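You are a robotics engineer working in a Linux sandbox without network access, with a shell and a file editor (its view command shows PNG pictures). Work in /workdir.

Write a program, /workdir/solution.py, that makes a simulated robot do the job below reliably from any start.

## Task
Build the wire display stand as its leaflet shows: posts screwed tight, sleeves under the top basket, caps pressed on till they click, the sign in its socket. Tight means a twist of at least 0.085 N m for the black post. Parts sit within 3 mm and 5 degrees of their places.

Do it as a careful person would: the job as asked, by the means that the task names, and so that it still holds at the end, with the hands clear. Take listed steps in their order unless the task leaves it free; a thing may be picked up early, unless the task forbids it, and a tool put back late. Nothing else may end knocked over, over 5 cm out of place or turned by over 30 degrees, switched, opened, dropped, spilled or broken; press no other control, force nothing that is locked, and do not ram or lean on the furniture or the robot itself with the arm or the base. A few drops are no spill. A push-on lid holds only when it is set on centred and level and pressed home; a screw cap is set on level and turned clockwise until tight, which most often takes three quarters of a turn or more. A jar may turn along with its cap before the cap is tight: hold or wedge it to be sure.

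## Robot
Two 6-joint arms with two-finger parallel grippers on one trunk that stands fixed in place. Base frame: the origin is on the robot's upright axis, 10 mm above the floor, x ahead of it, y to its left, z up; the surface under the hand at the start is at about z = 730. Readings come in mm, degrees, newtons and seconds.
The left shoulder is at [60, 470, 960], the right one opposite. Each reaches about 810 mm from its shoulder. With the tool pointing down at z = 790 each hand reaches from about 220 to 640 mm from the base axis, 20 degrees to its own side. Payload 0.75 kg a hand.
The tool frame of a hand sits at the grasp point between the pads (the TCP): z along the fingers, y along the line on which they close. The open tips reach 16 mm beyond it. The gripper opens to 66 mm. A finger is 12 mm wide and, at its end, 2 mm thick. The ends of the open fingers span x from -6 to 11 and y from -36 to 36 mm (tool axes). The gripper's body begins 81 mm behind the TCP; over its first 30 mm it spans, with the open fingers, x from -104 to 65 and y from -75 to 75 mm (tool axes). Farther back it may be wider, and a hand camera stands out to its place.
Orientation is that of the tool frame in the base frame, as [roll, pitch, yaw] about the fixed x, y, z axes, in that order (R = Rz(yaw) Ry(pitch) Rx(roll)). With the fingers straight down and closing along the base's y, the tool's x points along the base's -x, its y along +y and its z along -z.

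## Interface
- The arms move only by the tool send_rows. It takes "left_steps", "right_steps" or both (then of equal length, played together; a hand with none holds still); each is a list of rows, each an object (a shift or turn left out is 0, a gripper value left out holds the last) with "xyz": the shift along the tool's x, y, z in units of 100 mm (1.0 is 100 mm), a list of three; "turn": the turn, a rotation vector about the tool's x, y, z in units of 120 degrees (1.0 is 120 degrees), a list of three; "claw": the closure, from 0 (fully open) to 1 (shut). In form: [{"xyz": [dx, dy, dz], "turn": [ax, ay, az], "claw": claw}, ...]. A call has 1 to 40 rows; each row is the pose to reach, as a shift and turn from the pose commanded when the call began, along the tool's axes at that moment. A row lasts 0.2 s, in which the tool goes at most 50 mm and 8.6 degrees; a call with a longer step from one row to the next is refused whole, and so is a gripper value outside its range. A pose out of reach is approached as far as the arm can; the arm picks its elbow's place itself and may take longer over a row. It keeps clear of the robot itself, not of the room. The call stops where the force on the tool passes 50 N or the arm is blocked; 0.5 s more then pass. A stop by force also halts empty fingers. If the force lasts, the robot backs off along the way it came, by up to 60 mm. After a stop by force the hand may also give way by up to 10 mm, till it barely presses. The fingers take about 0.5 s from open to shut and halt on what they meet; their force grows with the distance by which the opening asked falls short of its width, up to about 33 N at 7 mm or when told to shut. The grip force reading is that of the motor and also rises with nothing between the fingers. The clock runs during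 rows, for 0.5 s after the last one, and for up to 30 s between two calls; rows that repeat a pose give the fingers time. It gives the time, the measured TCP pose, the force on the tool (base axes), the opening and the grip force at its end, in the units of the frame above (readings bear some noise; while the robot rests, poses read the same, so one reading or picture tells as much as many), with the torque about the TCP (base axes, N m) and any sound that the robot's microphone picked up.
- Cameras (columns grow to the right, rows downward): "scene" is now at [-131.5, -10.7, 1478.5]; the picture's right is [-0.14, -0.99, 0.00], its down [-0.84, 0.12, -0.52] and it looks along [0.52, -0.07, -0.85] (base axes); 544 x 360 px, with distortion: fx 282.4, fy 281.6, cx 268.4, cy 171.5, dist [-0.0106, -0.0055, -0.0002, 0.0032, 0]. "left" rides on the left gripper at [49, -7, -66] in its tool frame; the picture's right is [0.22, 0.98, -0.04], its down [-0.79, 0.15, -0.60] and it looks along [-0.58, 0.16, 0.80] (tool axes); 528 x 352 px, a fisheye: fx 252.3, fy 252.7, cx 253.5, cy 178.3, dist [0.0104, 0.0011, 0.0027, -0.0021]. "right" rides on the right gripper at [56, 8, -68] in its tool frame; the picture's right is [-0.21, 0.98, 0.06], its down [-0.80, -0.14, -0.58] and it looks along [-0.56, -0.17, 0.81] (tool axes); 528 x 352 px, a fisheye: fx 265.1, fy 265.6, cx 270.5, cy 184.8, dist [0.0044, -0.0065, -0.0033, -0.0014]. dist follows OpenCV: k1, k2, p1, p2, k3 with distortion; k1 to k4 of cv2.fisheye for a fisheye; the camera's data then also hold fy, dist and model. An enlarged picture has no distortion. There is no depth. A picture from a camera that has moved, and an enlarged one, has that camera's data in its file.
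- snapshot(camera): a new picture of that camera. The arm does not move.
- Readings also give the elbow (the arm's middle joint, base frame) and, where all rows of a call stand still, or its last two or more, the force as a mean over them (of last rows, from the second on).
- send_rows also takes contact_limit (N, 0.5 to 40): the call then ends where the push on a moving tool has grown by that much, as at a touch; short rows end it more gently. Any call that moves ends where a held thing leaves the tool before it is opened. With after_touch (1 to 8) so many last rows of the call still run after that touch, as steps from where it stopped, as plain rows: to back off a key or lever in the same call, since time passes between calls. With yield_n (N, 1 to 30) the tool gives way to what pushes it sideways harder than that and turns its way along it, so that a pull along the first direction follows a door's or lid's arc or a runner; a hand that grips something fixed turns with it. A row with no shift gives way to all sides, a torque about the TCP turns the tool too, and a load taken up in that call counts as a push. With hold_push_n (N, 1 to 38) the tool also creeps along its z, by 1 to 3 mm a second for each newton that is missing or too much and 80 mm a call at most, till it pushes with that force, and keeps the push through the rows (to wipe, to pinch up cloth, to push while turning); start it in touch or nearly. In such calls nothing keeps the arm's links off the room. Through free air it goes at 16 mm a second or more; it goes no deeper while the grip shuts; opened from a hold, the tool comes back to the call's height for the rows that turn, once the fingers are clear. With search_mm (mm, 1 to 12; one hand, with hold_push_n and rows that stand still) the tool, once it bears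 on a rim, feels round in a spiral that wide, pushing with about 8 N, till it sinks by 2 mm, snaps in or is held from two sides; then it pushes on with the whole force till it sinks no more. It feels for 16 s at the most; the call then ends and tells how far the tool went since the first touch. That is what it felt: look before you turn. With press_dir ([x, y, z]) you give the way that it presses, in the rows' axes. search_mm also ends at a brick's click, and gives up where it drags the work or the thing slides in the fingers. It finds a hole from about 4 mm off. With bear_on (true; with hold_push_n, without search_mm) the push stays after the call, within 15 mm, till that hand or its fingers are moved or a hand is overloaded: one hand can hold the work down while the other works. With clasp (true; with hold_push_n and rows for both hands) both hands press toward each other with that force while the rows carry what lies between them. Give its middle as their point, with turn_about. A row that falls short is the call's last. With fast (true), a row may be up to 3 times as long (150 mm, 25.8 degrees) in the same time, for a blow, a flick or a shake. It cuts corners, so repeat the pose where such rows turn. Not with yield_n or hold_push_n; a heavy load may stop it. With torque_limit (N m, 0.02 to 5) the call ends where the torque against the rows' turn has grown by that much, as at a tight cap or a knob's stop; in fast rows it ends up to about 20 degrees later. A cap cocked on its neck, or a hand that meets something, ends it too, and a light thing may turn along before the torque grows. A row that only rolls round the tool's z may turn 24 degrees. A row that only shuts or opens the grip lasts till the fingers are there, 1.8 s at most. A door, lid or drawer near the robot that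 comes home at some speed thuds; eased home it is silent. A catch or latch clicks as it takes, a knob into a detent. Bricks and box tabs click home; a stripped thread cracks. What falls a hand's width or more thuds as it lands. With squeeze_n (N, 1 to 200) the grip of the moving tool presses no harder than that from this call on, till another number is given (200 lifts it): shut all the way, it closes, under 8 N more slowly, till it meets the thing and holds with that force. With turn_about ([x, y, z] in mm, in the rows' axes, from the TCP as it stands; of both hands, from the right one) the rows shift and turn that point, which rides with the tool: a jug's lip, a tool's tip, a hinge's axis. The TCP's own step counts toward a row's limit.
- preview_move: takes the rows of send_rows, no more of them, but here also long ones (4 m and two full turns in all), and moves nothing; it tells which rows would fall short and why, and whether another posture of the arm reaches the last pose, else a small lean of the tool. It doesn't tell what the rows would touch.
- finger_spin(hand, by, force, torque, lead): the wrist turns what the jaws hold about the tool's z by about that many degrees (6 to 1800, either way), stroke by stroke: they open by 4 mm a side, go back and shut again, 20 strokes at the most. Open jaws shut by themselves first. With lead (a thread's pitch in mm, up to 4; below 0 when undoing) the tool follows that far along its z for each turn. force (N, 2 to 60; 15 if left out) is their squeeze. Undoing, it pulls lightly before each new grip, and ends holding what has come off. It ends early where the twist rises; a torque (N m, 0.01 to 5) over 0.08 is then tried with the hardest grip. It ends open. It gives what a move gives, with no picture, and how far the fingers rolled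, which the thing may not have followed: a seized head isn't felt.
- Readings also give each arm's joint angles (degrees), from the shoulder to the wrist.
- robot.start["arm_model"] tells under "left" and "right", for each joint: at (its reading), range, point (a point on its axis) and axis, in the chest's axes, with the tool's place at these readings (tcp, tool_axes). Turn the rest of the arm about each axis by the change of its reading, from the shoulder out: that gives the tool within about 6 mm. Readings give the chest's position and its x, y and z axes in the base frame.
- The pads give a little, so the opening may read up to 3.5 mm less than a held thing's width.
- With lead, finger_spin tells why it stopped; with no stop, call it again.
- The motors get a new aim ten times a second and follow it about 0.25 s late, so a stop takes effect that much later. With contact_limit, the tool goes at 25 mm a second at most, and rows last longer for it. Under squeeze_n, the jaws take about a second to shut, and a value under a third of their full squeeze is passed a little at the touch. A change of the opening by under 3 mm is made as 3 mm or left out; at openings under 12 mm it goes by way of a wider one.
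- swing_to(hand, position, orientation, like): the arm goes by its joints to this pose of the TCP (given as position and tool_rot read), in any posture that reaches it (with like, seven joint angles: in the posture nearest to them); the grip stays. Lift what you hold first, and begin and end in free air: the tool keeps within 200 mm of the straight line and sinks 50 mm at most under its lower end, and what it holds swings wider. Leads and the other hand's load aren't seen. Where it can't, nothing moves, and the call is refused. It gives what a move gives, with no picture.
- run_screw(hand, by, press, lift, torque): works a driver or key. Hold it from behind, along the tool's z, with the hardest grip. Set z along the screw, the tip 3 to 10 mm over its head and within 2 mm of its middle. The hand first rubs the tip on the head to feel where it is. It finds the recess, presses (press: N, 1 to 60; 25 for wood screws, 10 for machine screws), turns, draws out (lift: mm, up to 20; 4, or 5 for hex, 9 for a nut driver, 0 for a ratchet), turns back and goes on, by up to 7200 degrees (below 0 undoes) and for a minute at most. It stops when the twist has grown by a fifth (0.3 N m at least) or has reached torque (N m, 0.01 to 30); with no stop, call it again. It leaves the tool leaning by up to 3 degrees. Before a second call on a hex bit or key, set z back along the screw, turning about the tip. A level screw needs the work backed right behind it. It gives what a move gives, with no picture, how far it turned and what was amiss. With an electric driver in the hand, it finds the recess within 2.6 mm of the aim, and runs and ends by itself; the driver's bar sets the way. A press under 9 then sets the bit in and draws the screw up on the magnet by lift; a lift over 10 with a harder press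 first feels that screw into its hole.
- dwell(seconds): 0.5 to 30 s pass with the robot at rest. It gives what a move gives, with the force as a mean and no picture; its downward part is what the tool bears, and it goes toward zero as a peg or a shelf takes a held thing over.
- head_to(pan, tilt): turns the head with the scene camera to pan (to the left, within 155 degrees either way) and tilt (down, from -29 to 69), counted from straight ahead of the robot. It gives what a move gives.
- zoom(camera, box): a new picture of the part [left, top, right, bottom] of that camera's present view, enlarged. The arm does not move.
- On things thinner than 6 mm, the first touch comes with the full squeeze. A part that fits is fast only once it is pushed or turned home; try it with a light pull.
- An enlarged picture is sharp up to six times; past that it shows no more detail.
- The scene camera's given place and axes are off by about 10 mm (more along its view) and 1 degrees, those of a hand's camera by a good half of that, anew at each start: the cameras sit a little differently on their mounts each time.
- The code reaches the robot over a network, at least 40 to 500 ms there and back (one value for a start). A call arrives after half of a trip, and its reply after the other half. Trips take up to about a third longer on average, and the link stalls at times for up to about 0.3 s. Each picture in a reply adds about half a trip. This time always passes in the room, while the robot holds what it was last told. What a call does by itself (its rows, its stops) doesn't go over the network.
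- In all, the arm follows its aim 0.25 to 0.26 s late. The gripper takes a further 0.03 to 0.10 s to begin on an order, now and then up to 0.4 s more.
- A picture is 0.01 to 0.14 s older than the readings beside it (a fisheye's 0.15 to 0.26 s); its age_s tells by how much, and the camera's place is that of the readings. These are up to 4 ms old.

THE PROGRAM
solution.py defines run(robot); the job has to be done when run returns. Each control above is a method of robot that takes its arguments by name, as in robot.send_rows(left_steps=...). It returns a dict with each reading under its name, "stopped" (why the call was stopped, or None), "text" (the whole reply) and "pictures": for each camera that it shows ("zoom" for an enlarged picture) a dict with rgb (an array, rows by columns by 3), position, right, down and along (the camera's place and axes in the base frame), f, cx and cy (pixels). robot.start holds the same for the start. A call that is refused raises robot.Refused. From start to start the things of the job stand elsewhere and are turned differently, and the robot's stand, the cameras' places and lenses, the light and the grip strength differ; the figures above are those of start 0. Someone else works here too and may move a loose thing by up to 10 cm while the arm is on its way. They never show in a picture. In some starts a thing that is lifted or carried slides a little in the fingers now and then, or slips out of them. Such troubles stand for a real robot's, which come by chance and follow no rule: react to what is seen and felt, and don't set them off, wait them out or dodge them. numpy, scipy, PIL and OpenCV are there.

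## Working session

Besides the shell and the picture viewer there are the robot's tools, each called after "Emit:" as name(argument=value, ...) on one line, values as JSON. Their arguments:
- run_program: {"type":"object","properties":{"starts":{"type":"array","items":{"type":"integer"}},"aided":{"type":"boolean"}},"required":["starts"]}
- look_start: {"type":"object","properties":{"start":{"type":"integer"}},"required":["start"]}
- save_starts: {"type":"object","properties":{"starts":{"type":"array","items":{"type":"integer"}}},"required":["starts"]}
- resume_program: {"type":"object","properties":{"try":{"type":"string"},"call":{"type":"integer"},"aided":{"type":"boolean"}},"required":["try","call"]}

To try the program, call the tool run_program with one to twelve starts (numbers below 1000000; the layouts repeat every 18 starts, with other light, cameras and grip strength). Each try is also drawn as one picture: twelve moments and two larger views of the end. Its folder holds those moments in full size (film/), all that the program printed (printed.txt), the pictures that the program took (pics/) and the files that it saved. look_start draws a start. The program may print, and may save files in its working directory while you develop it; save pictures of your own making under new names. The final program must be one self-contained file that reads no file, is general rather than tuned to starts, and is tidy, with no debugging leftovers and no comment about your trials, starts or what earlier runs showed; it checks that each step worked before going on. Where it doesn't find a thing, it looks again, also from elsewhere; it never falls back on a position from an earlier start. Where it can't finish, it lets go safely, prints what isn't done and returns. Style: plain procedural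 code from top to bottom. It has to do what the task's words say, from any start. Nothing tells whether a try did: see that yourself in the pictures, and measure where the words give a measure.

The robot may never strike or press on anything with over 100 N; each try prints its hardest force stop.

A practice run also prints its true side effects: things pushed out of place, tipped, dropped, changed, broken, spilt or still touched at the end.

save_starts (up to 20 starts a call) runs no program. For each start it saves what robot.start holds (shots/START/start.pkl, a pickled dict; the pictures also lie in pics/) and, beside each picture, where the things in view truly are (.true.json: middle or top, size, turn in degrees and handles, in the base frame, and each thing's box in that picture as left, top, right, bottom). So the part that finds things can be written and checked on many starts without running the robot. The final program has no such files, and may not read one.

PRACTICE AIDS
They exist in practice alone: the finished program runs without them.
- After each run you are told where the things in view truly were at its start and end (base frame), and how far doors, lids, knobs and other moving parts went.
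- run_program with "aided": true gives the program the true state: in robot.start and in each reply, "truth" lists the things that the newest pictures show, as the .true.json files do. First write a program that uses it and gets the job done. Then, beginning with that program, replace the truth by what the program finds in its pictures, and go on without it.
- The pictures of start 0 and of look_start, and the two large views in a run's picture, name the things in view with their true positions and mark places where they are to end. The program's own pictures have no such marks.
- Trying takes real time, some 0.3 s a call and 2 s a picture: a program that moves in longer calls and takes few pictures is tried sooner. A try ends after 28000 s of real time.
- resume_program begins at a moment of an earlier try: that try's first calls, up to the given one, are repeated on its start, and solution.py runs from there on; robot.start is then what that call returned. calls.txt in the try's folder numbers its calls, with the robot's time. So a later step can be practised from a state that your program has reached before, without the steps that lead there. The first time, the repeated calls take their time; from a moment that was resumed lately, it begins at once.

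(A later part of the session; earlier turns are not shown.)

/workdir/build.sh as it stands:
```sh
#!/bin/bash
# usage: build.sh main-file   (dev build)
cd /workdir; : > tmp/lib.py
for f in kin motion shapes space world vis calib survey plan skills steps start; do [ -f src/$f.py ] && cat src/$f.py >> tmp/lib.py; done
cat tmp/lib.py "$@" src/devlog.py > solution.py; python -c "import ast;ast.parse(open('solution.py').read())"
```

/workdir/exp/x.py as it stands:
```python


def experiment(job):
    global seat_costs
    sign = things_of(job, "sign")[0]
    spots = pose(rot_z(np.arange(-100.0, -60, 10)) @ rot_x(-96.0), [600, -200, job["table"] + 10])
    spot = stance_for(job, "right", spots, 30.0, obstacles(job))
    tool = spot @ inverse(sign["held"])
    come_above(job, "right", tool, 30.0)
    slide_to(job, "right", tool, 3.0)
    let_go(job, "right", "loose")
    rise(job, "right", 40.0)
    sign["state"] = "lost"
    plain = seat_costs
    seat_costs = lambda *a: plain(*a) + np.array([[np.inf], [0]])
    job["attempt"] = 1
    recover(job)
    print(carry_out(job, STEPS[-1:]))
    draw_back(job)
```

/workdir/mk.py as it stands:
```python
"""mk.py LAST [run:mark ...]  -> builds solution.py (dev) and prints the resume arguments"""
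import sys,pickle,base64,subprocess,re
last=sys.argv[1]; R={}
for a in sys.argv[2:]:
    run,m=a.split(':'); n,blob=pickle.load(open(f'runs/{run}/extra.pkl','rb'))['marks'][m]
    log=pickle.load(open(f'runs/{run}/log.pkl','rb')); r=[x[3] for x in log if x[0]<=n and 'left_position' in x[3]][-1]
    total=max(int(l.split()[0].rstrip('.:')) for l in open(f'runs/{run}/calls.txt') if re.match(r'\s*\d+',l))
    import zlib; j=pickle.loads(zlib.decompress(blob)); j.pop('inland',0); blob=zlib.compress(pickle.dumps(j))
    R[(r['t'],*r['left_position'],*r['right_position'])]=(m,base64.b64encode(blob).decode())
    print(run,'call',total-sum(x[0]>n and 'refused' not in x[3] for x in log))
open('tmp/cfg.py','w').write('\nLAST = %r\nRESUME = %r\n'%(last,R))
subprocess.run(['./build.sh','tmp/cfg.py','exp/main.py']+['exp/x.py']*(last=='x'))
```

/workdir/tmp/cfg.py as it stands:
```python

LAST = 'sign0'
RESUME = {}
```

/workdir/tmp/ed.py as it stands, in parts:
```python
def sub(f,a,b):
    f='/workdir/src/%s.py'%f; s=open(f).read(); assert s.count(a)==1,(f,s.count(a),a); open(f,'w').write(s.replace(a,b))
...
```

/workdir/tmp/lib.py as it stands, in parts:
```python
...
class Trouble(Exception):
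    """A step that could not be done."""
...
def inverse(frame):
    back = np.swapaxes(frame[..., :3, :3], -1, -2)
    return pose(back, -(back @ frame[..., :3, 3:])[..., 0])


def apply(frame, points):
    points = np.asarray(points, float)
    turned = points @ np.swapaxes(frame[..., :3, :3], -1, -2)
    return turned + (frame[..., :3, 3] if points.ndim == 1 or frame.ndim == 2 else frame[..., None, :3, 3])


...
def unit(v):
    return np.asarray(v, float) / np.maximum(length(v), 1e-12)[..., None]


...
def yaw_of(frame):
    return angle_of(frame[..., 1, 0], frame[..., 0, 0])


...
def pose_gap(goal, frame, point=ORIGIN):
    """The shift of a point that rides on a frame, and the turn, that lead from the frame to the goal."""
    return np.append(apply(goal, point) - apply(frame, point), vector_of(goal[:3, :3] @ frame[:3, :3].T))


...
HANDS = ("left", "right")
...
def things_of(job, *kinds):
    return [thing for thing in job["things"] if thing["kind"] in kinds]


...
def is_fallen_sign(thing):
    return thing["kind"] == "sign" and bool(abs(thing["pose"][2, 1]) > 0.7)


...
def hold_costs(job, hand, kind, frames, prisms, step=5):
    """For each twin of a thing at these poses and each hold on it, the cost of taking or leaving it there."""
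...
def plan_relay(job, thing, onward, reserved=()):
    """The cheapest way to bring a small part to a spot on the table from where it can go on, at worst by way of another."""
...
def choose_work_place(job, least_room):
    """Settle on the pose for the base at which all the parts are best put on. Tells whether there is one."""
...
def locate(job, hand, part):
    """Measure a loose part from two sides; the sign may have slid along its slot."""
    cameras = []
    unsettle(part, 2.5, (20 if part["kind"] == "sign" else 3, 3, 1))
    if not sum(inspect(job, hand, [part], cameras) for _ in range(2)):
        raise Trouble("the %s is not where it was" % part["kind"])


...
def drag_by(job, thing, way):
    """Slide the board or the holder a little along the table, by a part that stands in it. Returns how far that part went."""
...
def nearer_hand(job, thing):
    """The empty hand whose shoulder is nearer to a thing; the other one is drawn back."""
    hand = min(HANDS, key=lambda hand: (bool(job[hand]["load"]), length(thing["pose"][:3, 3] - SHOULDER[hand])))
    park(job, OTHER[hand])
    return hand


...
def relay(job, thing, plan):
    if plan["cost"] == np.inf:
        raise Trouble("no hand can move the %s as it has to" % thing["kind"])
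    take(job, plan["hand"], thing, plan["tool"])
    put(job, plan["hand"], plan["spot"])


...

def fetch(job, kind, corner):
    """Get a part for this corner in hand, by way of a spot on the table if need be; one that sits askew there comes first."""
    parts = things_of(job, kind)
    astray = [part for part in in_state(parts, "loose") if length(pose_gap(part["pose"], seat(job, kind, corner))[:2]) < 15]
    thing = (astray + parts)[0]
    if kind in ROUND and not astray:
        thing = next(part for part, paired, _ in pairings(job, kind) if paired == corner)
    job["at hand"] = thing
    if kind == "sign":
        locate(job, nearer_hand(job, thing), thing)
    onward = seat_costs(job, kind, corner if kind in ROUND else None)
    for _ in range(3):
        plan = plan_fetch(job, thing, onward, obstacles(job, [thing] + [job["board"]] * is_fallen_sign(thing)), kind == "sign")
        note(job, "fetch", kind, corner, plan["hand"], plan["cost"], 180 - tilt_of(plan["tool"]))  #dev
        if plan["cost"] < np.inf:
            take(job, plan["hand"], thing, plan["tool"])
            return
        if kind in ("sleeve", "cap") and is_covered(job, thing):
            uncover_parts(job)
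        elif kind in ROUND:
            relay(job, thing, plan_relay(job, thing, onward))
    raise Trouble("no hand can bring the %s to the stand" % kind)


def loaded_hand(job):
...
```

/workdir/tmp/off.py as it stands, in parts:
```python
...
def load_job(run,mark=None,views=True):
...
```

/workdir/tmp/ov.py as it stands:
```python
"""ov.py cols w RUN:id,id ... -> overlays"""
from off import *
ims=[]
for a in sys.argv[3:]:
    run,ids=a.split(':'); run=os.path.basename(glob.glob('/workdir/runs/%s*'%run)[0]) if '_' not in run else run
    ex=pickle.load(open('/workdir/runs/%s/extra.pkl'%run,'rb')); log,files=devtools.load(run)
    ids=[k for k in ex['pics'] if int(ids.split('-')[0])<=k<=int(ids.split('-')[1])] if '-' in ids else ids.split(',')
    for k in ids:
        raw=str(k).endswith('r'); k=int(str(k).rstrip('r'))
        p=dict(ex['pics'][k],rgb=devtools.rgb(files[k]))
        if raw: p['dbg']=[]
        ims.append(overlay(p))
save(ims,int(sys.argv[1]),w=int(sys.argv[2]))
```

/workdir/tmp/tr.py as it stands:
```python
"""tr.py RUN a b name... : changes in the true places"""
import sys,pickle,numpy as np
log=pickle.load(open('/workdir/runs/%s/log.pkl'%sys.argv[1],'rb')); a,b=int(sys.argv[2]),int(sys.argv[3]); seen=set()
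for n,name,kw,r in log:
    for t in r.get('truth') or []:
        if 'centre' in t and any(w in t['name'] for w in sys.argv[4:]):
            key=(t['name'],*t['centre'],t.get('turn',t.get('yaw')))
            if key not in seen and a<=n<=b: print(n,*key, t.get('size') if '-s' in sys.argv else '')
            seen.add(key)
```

```bash
cd /workdir/tmp && grep -n 'board' ../src/survey.py | head -20; cat > v8.py <<'EOF'
from off import *
job=load_job(sys.argv[1],'check',False)
sign=things_of(job,'sign')[0]
print(apply(inverse(job['board']['pose']),sign['pose'][:3,3]), job['board']['boxes'], yaw_of(job['board']['pose']))
pf=lib.plan_fetch
def spy(job,thing,onward,prisms,may_pass=False):
    r=pf(job,thing,onward,prisms,may_pass)
    if thing['kind']=='sign':
        c=np.sort(np.ravel([hold_costs(job,h,'sign',thing['pose'],prisms)+onward[s] for s,h in enumerate(HANDS)]))
        print(job['work'][:2,3],round(yaw_of(job['work'])),c[:6])
    return r
lib.plan_fetch=spy
t=time.time(); print(choose_work_place(job,6.0),job['work'][:2,3],yaw_of(job['work']),time.time()-t)
EOF
python v8.py 055_start180
```

```text
159:    """Make obstacles of all else on the table: the posts' holder, the board with the sign's blocks, the leaflet.
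172:            job["board"] = seen[-1]
173:            job["board"]["boxes"].append((inverse(frame) @ riders["sign"]["pose"], (32, 11), 17))
225:        if not in_state(job["things"], "lost") and any(fixture is job.get("board") for fixture in job["fixtures"]):
[  0.24 -78.41   2.78] [(array([[1., 0., 0., 0.],
       [0., 1., 0., 0.],
       [0., 0., 1., 0.],
       [0., 0., 0., 1.]]), array([ 54.42, 109.72]), 4.0), (array([[ -1.  ,  -0.02,   0.  ,   0.27],
       [  0.02,  -1.  ,   0.  , -78.79],
       [  0.  ,   0.  ,   1.  ,   4.01],
       [  0.  ,   0.  ,   0.  ,   1.  ]]), (32, 11), 17)] 88.31531524658203
[408.  32.] -95 [ 5.65 10.72   inf   inf   inf   inf]
[420.  38.] -100 [6.01  inf  inf  inf  inf  inf]
[402.  32.] -90 [inf inf inf inf inf inf]
[426.  44.] -105 [ 5.8  11.13   inf   inf   inf   inf]
[408.  50.] -95 [inf inf inf inf inf inf]
[414.  56.] -100 [inf inf inf inf inf inf]
[420.  62.] -105 [inf inf inf inf inf inf]
[426.  32.] -95 [inf inf inf inf inf inf]
[396.  32.] -85 [inf inf inf inf inf inf]
[432.  62.] -110 [inf inf inf inf inf inf]
[396.  50.] -90 [inf inf inf inf inf inf]
[396. 170.] -90 [inf inf inf inf inf inf]
[402. 176.] -95 [inf inf inf inf inf inf]
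[390. 176.] -85 [inf inf inf inf inf inf]
[408. 176.] -100 [inf inf inf inf inf inf]
[420. 176.] -105 [inf inf inf inf inf inf]
[426. 176.] -110 [inf inf inf inf inf inf]
[420.  26.] -90 [inf inf inf inf inf inf]
[432. 170.] -115 [inf inf inf inf inf inf]
[438.  32.] -100 [inf inf inf inf inf inf]
[402. 176.] -80 [inf inf inf inf inf inf]
[432.  74.] -115 [inf inf inf inf inf inf]
[390. 158.] -85 [inf inf inf inf inf inf]
[408. 176.] -85 [inf inf inf inf inf inf]
[396. 158.] -95 [inf inf inf inf inf inf]
True [408.  32.] -95.0 2.3725576400756836
```

```bash
cd /workdir/tmp && cat > e2.py <<'EOF'
from ed import *
sub('steps','''            relay(job, thing, plan_relay(job, thing, onward))
    raise Trouble("no hand can bring''','''            relay(job, thing, plan_relay(job, thing, onward))
        elif kind == "sign" and not is_fallen_sign(thing):
            slide_sign(job, thing)
    raise Trouble("no hand can bring''')
sub('steps','''def fetch(job, kind, corner):''','''def slide_sign(job, sign):
    """Slide the sign a little along its slot, away from the side table, which gives the hand more room."""
    along = unit(sign["pose"][:3, 0] * [1, 1, 0] * np.sign(sign["pose"][1, 0]))
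    way = min(15 - pose_gap(sign["pose"], job["board"]["pose"])[:3] @ along, 25)
    if way > 5:
        drag_by(job, sign, way * along)
    locate(job, nearer_hand(job, sign), sign)


def fetch(job, kind, corner):''')
EOF
python e2.py; cd ..; grep -v '  fit' runs/055_start188/notes.txt | head -12 | cut -c1-200;  grep -v '  fit' runs/055_start187/notes.txt | grep -B6 -A8 TROUBLE | cut -c1-220; sed -n '/^def search_shelf/,$p' src/calib.py
```

```text
5 shelves [(0.08, 48), (0.93, 478)]
8 shelves [(0.45, 192), (0.91, 529)]
11 shelves [(0.9, 590), (0.56, 267)]
17 shelves [(0.87, 465), (0.23, 51)]
22 shelves [(0.27, 47), (0.2, 34)]
25 shelves [(0.32, 49), (0.35, 24)]
25 TROUBLE calibrate > find_shelves <run_path>.Trouble: the base and the basket are not to be seen
33 shelves [(0.08, 48), (0.91, 363)]
36 shelves [(0.77, 352), (0.15, 66)]
39 shelves [(0.95, 522), (0.81, 506)]
84 cal left 10 18 [0.22 1.65 0.04 0.32 0.33 1.9 ] [ 0.01  0.21 -0.45  0.58 -0.98  1.07]
134 cal right 11 14 [0.15 0.2  0.12 0.95 0.32 0.55] [-1.47 -0.89  0.3   3.61 -1.08  1.5 ]
199 MARK park
199 MARK uncover
199 walk right 7.74 3 [-126.96  -38.92    0.      0.     -0.    -45.74] 29.97
211 close in base [-0.96  0.32  0.18]
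212 grip right base 14.50 [ 0.13  0.   -0.29]
213 stop stopped in row 31 (right hand): the held thing left the tool; the commanded pose is now the measured one
213 TROUBLE slide_base > drag_base <run_path>.Trouble: the base is stuck
223 shelf base 0.75 [30.61  0.99 -2.89  0.16  0.03  5.76]
228 shelf basket 0.72 [-3.16  2.56 -2.26  0.31  0.34 -6.06]
229 walk right 5.25 3 [-62.48 -16.48   0.     0.    -0.   -14.63] 6.09
241 close in base [-1.12  0.12 -1.19]
242 grip right base 14.40 [0.71 0.   1.12]
246 dragged right 14.50 [-11.9    9.03   0.  ] [ 0.04 -0.63  0.  ]
256 shelf base 0.78 [ 1.16  1.95 -1.42  0.21 -0.2   0.31]
261 shelf basket 0.74 [ 1.23  1.84 -0.12  0.11 -0.   -0.8 ]
--
358 dragged left 14.50 [-16.2  -11.18   0.  ] [-10.15  -4.72   0.  ]
365 shelf base 0.79 [-1.63 -2.59 -0.81 -0.29  0.18 -0.5 ]
370 shelf basket 0.70 [ 1.76  1.41 -0.06 -0.22  0.02 -0.8 ]
371 slid [-3.67 -4.41  0.13  0.01 -0.02 -1.88] 10.03 [-1.79 -1.45  0.08  0.17  0.01  0.77]
371 MARK base
371 lay out sleeve 1 inf 9.35
381 TROUBLE lay_out_parts > relay > take > take_hold > close_in <run_path>.Trouble: the sleeve is not where it was
389 shelf base 0.77 [-0.17  0.3  -0.27  0.13 -0.22  0.04]
394 shelf basket 0.67 [-0.33 -0.42 -0.41  0.07  0.03 -0.03]
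405 identify sleeve [ 0.02 -0.02  0.05 -0.   -0.    0.15 -0.   -0.   -0.   -0.   -0.    0.08 -0.   -0.  ] [ 581.94 -164.49  760.07] 96.76
458 found sign [0.87, 0.42, 0.3, 0.27, 0.2, 0.4, 0.34, 0.27, 0.26, 0.26] [0.93 0.82 0.2  0.   0.08 0.3  0.   0.06 0.   0.11 0.16 0.09 0.16 0.14]
458 found post [0.79, 0.67, 0.63, 0.58, 0.63, 0.32, 0.29, 0.27, 0.27] [0.61 0.67 0.56 0.71 0.69 0.44 0.54 0.63 0.3  0.21 0.   0.41 0.4 ]
458 found sleeve [0.91, 0.91, 0.78, 0.7, 0.48, 0.35, 0.32, 0.32] [0.91 0.87 0.77 0.56 0.55 0.95 0.86 0.   0.12 0.19 0.  ]
458 found cap [0.97, 0.96, 0.95, 0.95, 0.6, 0.39, 0.39, 0.36] [0.91 0.78 0.66 0.75 0.93 0.76 0.71 0.76 0.08 0.   0.13 0.22]
469 identify sleeve [0.95 0.4  0.19 0.21 0.11 0.23 0.27 0.25 0.28 0.14 0.2  0.14 0.21 0.18] [ 654.25 -123.37  745.74] 0.21
def search_shelf(pic, rods, frames, hidden, blurs):
    """Among guessed poses (in the camera's frame) and their offspring, the one that lays the rods best on dark lines."""
    chance = np.random.default_rng(1)
    seen = (hidden == 0).astype(np.float32)
    dark = np.clip(0.9 - tints(pic).max(-1), 0, 1) * seen
    for blur in blurs:
        points = points_along(rods[(rods[:, 6] > 1.5) | (blur < 4)], max(12.0, 2.2 * blur))
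        sigma = blur * pic["f"] / np.median(length(frames[:, :3, 3]))
        fine, wide = (cv2.GaussianBlur(dark, (0, 0), s) / (cv2.GaussianBlur(seen, (0, 0), s) + 1e-3) for s in (sigma, 3 * sigma))
        lines = (fine - wide) * seen
        scores = np.concatenate([sample(lines, project(pic, apply(some, points[:, :3])), 0) @ (points[:, 3] * points[:, 4])
                                 for some in np.array_split(frames, 1 + len(frames) // 2000)])
        best = frames[np.argsort(-scores)[:40]]
        parents = np.repeat(best, 30, axis=0)
        noise = chance.normal(size=(len(parents), 7)) * blur
        frames = np.vstack([best, shift(0.5 * noise[:, :3] + 1.5 * noise[:, 3:4] * unit(parents[:, :3, 3]))
                            @ parents @ pose(rot_of(noise[:, 4:] * [0.3, 0.3, 0.35]))])
    return best[0]


def fit_shelf(job, pic, kind, frame, reaches=(5, 3, 2, 1.5, 1.5), hidden=None, freedom=1.0):
    doubt = doubt_of((5 * freedom, 5 * freedom, 5), (20, 20, 20 * freedom))
    return fit_shape(pic, tints(pic).max(-1), shape_of(job, kind), frame, doubt, reaches, hidden)


def shelves_in(job, pic):
    """Search a whole picture for the two wire shelves and tell the base from the basket."""
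    x, y, yaw = grid(np.arange(340, 740, 9), np.arange(-330, 330, 9), np.arange(-180, 0, 7.5)).T
    guesses = inverse(pic["pose"]) @ pose(rot_z(yaw), np.stack([x, y, np.full_like(x, job["table"] + 9)], -1))
    hidden, found = cv2.dilate(pic["hidden"], disc(10)), []
    for _ in range(2):
        frame = search_shelf(pic, rods_of(job, "basket"), guesses, hidden, (7, 6, 5, 4, 3, 2.5, 2, 1.5))
        found.append({"basket": fit_shelf(job, pic, "basket", frame),
                      "base": fit_shelf(job, pic, "base", frame @ shift(-UP * SHELF_HEIGHT * job["scale"]))})
        corners = project(pic, apply(frame, np.vstack([CORNERS * 1.1, CORNERS * 1.1 + 24 * UP])))
        cv2.fillConvexPoly(hidden, cv2.convexHull(corners.astype(np.int32)), 255)
    pairs = [{"base": first["base"], "basket": second["basket"]} for first, second in (found, found[::-1])]
    return max(pairs, key=lambda pair: pair["base"]["share"] + pair["basket"]["share"])


# ---------------------------------------------------------------- finding out how arms and cameras truly stand
#
# The unknowns are, for each arm, 18 joint errors and its camera's turn and shift; then the kit's scale,
# the table's height, and x, y and yaw of the base and of the basket.

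ARM_DOUBT = np.array([1.5, 1.5, 1.5, 3, 3, 3, 0.001, 0.1, 0.1, 0.3, 0.3, 0.3] + [0.08] * 6 + [0.6] * 3 + [5.0] * 3)
FIRST_DOUBT = np.concatenate([ARM_DOUBT, ARM_DOUBT, [0.03, 12.0], np.full(6, 200.0)])
FIRST_UNKNOWN = {"left": 0, "right": 24, "scale": 48, "table": 49, "base": 50, "basket": 53}


def use_unknowns(job, unknowns):
    job.update(unknowns=unknowns, scale=unknowns[FIRST_UNKNOWN["scale"]], table=unknowns[FIRST_UNKNOWN["table"]])
    for hand in HANDS:
        own = unknowns[FIRST_UNKNOWN[hand]:][:24]
        job[hand].update(errors=own[:18], mount=job[hand]["told_mount"] @ pose(rot_of(own[18:21]), own[21:]))
    for kind in ("base", "basket"):
        x, y, yaw = unknowns[FIRST_UNKNOWN[kind]:][:3]
        job[kind]["pose"] = pose(rot_z(yaw), [x, y, job["table"]])


def sighting_slopes(job, hand, kind, q, gravity, way):
    """The camera's pose, and how each unknown turns and shifts a shelf's seen pose against its supposed one."""
    tool, points, axes = chain(hand, q + joint_errors(job[hand]["errors"], gravity, way))
    camera, place = tool @ job[hand]["mount"], job[kind]["pose"][:3, 3]
    by_joint = np.hstack([axes, np.radians(np.cross(axes, place - points))]).T
    own_axes = camera[:3, :3]
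    slopes = np.zeros((6, len(FIRST_DOUBT)))
    slopes[:, FIRST_UNKNOWN[hand]:][:, :24] = np.hstack([
        by_joint, by_joint * gravity, by_joint * way,
        np.vstack([own_axes, np.radians(np.cross(own_axes.T, place - camera[:3, 3])).T]),
        np.vstack([np.zeros((3, 3)), own_axes])])
    slopes[3:, FIRST_UNKNOWN["scale"]] = (place - camera[:3, 3]) / job["scale"]
    slopes[5, FIRST_UNKNOWN["table"]] = -1.0
    slopes[[3, 4, 2], FIRST_UNKNOWN[kind] + np.arange(3)] = -1.0
    return camera, slopes


def solve_unknowns(job, first_guess, sightings):
    """Fit the unknowns to all sightings of the shelves. Returns their covariance."""
    for loose in (100.0, 30.0, 10.0, 5.0, 4.0, 4.0):
        normal = np.diag(FIRST_DOUBT ** -2.0)
        pull = normal @ (job["unknowns"] - first_guess)
        for pic, kind, fit, scale in sightings:
            camera, slopes = sighting_slopes(job, pic["hand"], kind, pic["q"], pic["gravity"], pic["way"])
            seen = camera @ pose(fit["pose"][:3, :3], fit["pose"][:3, 3] * job["scale"] / scale)
            error = np.roll(pose_gap(seen, job[kind]["pose"]), 3)
            to_world = np.kron(np.eye(2), seen[:3, :3])
            doubt = 4 * np.linalg.inv(fit["told"] + 1e-4 * np.eye(6)) + doubt_of(0.08, 0.35)
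            weight = to_world @ np.linalg.inv(doubt * (9 if pic.get("model") == "fisheye" else 1)) @ to_world.T
            fit["error"] = error  #dev
            weight /= 1 + error @ weight @ error / loose ** 2
            normal += slopes.T @ weight @ slopes
            pull += slopes.T @ weight @ error
        use_unknowns(job, job["unknowns"] - np.linalg.solve(normal, pull))
    return np.linalg.inv(normal)


def find_shelves(job):
    """Look over the table till base and basket are both found. Returns those first sightings."""
    places, lead = [], None
    for hand, y in (("left", 40), ("left", -90), ("left", 160), ("right", 0), ("right", 120), ("right", -140)):
        park(job, OTHER[hand])
        places.append(face(job, hand, np.array([520.0, lead or y, job["table"]]), (380, 430, 480), places))
        pic = take_picture(job, hand)
        job["views"].append(pic)
        fits = shelves_in(job, pic)
        note(job, "shelves", [(round(fit["share"], 2), int(fit["count"])) for fit in fits.values()])  #dev
        good = [fit for fit in fits.values() if fit["share"] > 0.62 and fit["count"] > 120]
        lead = (pic["pose"] @ good[0]["pose"])[1, 3] if good else None
        if len(good) == 2:
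            for kind, fit in fits.items():
                if yaw_of(pic["pose"] @ fit["pose"]) > 0:
                    fit.update(fit_shelf(job, pic, kind, fit["pose"] @ pose(rot_z(180.0))))
                seen = pic["pose"] @ fit["pose"]
                job["unknowns"][FIRST_UNKNOWN[kind]:][:3] = seen[0, 3], seen[1, 3], yaw_of(seen)
            use_unknowns(job, job["unknowns"])
            return [(pic, kind, fit, job["scale"]) for kind, fit in fits.items()]
    raise Trouble("the base and the basket are not to be seen")


def calibrate(job):
    """Look at the shelves from the poses that are least well known, till both arms' errors are found."""
    for hand in HANDS:
        swing(job, hand, PARKED)
    sightings = find_shelves(job)
    first_guess = job["unknowns"].copy()
    doubt = solve_unknowns(job, first_guess, sightings)
    chance = job["chance"]
    for hand in HANDS:
        park(job, OTHER[hand])
        good_views, before = 0, len(sightings)
        for view in range(20):
            kind = ("basket", "base")[view % 2]
            options = viewpoints(job, hand, job[kind]["pose"][:3, 3], (250, 290, 340, 390), np.arange(-120, 121, 40),
                                 max(45.0 - view, 33.0) if good_views < 4 else 22.0)[0]
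            options = chance.permutation(options[np.abs(options[:, 3]) < 70])[:40 if len(sightings) > before else 2]
            if not len(options):
                continue
            slopes = np.array([sighting_slopes(job, hand, kind, q, gravity_torques(hand, q), np.sign(q - job[hand]["q"]))[1]
                               for q in options]) / np.array([0.15] * 3 + [0.5] * 3)[:, None]
            gains = np.linalg.slogdet(np.eye(6) + slopes @ doubt @ np.swapaxes(slopes, 1, 2))[1]
            travel(job, hand, options[np.argmax(gains)])
            job["views"].append(take_picture(job, hand))
            pic = take_picture(job, hand, outer_points(job, job[kind]), 135 if good_views < 3 else 100)
            before = len(sightings)
            for shelf in ("base", "basket"):
                slopes = sighting_slopes(job, hand, shelf, pic["q"], pic["gravity"], pic["way"])[1]
                spread = 2 * slopes @ doubt @ slopes.T + doubt_of(0.3, 1.5)
                noise = chance.multivariate_normal(np.zeros(6), spread, 3000)
                frame = job[shelf]["pose"]
                guesses = inverse(pic["pose"]) @ pose(rot_of(noise[:, :3]) @ frame[:3, :3], frame[:3, 3] + noise[:, 3:])
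                blurs = (6, 5, 4, 3, 2, 1.5) if np.trace(spread[3:, 3:]) > 50 else (2.5, 1.5)
                fit = fit_shelf(job, pic, shelf, search_shelf(pic, rods_of(job, shelf), guesses, pic["hidden"], blurs))
                if fit["share"] > 0.7 and fit["count"] > 250:
                    sightings.append((pic, shelf, fit, job["scale"]))
            doubt = solve_unknowns(job, first_guess, sightings)
            good_views += len(sightings) > before
            if good_views == 10:
                break
        errors = np.array([fit["error"] for pic, _, fit, _ in sightings if pic["hand"] == hand and not pic.get("model")])  #dev
        note(job, "cal", hand, view + 1, len(errors), np.sqrt(np.mean(errors ** 2, 0)), job[hand]["errors"][:6])  #dev
        if good_views < 6:
            raise Trouble("the %s camera does not see the shelves well enough" % hand)
```

```bash
cd /workdir/tmp && python ov.py 3 420 055_start188:5,8,11,17,22,25 && cd .. && python mk.py sign0 055_start180:cap2 055_start193:post0 && cd tmp && python names.py ../solution.py | grep -v 'unused local'; grep -h shelves ../runs/04[89]_*/notes.txt ../runs/055_*/notes.txt | awk '{print $1}' | sort -n | uniq -c
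```

```text
055_start180 call 1572
055_start193 call 438
undefined experiment in run
unused top: ['_', 'fit_part', 'leaflet']
dups ['take_picture', 'run']
     36 5
      7 8
      6 11
      1 17
      1 22
      2 25
      1 33
      1 36
      1 39
```

View /workdir/tmp/s.png

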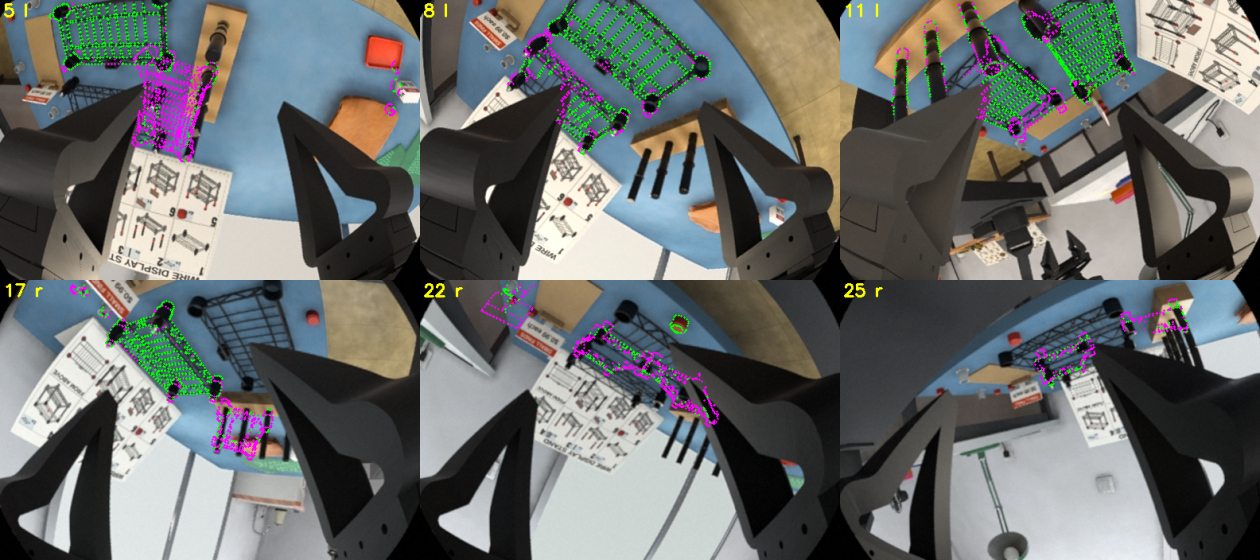

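Emit:
resume_program(try="055_start180", call=1572, aided=true)

```text
start 180: the program ran to its end; ended at 2267 s after 168 calls; force stops 0; side effects: rack sleeve was dropped, not set down; picture: runs/056_start180/film.png
truly, at the start (base frame, mm): stand base middle [617.0, 105.0, 762.0], turned -95.0 degrees; top basket middle [435.0, 87.0, 742.0], turned -96.0 degrees; price sign middle [579.0, -163.0, 771.0], turned -92.0 degrees; tapered sleeve middle [393.0, -238.0, 743.0], turned 59.0 degrees; tapered sleeve middle [489.0, -248.0, 743.0], turned 120.0 degrees; tapered sleeve middle [657.0, -83.0, 743.0], turned -72.0 degrees; black post middle [475.0, 332.0, 806.0], turned 163.0 degrees; post cap middle [369.0, -109.0, 738.0], turned 70.0 degrees; black post middle [525.0, 315.0, 806.0], turned -45.0 degrees; post cap middle [382.0, -177.0, 738.0], turned 98.0 degrees; black post middle [575.0, 298.0, 806.0], turned -35.0 degrees; post cap middle [317.0, 27.0, 738.0], turned 90.0 degrees; black post middle [625.0, 280.0, 806.0], turned -4.0 degrees; post cap middle [490.0, -79.0, 738.0], turned 46.0 degrees; cork parts board middle [500.0, -160.0, 739.0], turned -92.0 degrees; post holder middle [550.0, 306.0, 746.0], turned -109.0 degrees
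truly, at the end (base frame, mm): stand base middle [402.0, 26.0, 762.0], turned -96.0 degrees; top basket middle [411.0, 52.0, 849.0], turned -89.0 degrees; price sign middle [580.0, -142.0, 771.0], turned -88.0 degrees; tapered sleeve middle [347.0, -260.0, 743.0], turned 52.0 degrees; tapered sleeve middle [367.0, 102.0, 766.0], turned 160.0 degrees; tapered sleeve middle [696.0, -48.0, 742.0], turned -25.0 degrees; tapered sleeve middle [577.0, -115.0, 744.0], turned -20.0 degrees; black post middle [344.0, -207.0, 739.0], turned 21.0 degrees; post cap middle [673.0, 460.0, 738.0], turned 111.0 degrees; black post middle [470.0, 126.0, 858.0], turned 18.0 degrees; post cap middle [335.0, -238.0, 738.0], turned 92.0 degrees; black post middle [393.0, 28.0, 824.0], turned 90.0 degrees; post cap middle [722.0, -132.0, 738.0], turned -131.0 degrees; black post middle [511.0, -153.0, 743.0], turned -135.0 degrees; post cap middle [322.0, 213.0, 738.0], turned -8.0 degrees; desk lamp middle [553.0, -450.0, 1118.0], turned -54.0 degrees
Setback: the sign or the stand is not to be seen where it should be.
Setback: the base is nowhere to be seen.
Setback: the base is nowhere to be seen.
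Setback: the sign or the stand is not to be seen where it should be.
Setback: the base is nowhere to be seen.
Setback: the sign or the stand is not to be seen where it should be.
undone: fit the sign []
real 250 s, cpu 32 s
```

```bash
cd /workdir && grep -v '  fit' runs/056_start180/notes.txt | cut -c1-150 | head -12; cd tmp; python tr.py 056_start180 0 60 'price sign' 'cork' 2>&1 | head -20
```

```text
12 fetch sign 0 left inf 56.05
24 close in sign [0.74 0.18 0.66]
25 grip right sign 2.70 [-0.38 -0.   -0.56]
38 fetch sign 0 right 3.84 32.01
47 close in sign [ 0.45 -0.38  1.28]
48 grip right sign 2.70 [-0.34 -0.   -1.29]
50 MARK has-sign0
60 TROUBLE fit_part > insert > see <run_path>.Trouble: the sign or the stand is not to be seen where it should be
72 shelf base 0.56 [-7.29 -1.35 -0.94  0.19 -0.39 -0.84]
73 TROUBLE recover <run_path>.Trouble: the base is nowhere to be seen
80 shelf base 0.66 [-6.62 -1.67 -1.13  0.29 -0.4  -0.85]
81 TROUBLE recover <run_path>.Trouble: the base is nowhere to be seen
0 price sign 582.0 -163.0 771.0 -90.0 
4 cork parts board 505.0 -165.0 739.0 -90.0 
25 price sign 581.0 -164.0 771.0 -89.0 
26 price sign 581.0 -144.0 770.0 -89.0 
26 cork parts board 504.0 -161.0 739.0 -89.0 
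27 price sign 581.0 -144.0 771.0 -89.0 
48 price sign 581.0 -144.0 773.0 -88.0 
48 cork parts board 505.0 -161.0 739.0 -88.0 
49 price sign 580.0 -145.0 777.0 -88.0 
49 cork parts board 506.0 -161.0 739.0 -88.0 
50 price sign 581.0 -143.0 838.0 -88.0 
53 price sign 564.0 -10.0 980.0 -102.0 
54 price sign 473.0 22.0 961.0 -93.0 
57 price sign 473.0 21.0 961.0 -93.0 
```

```bash
cd /workdir
python mk.py sign0
```

```text
(no output)
```

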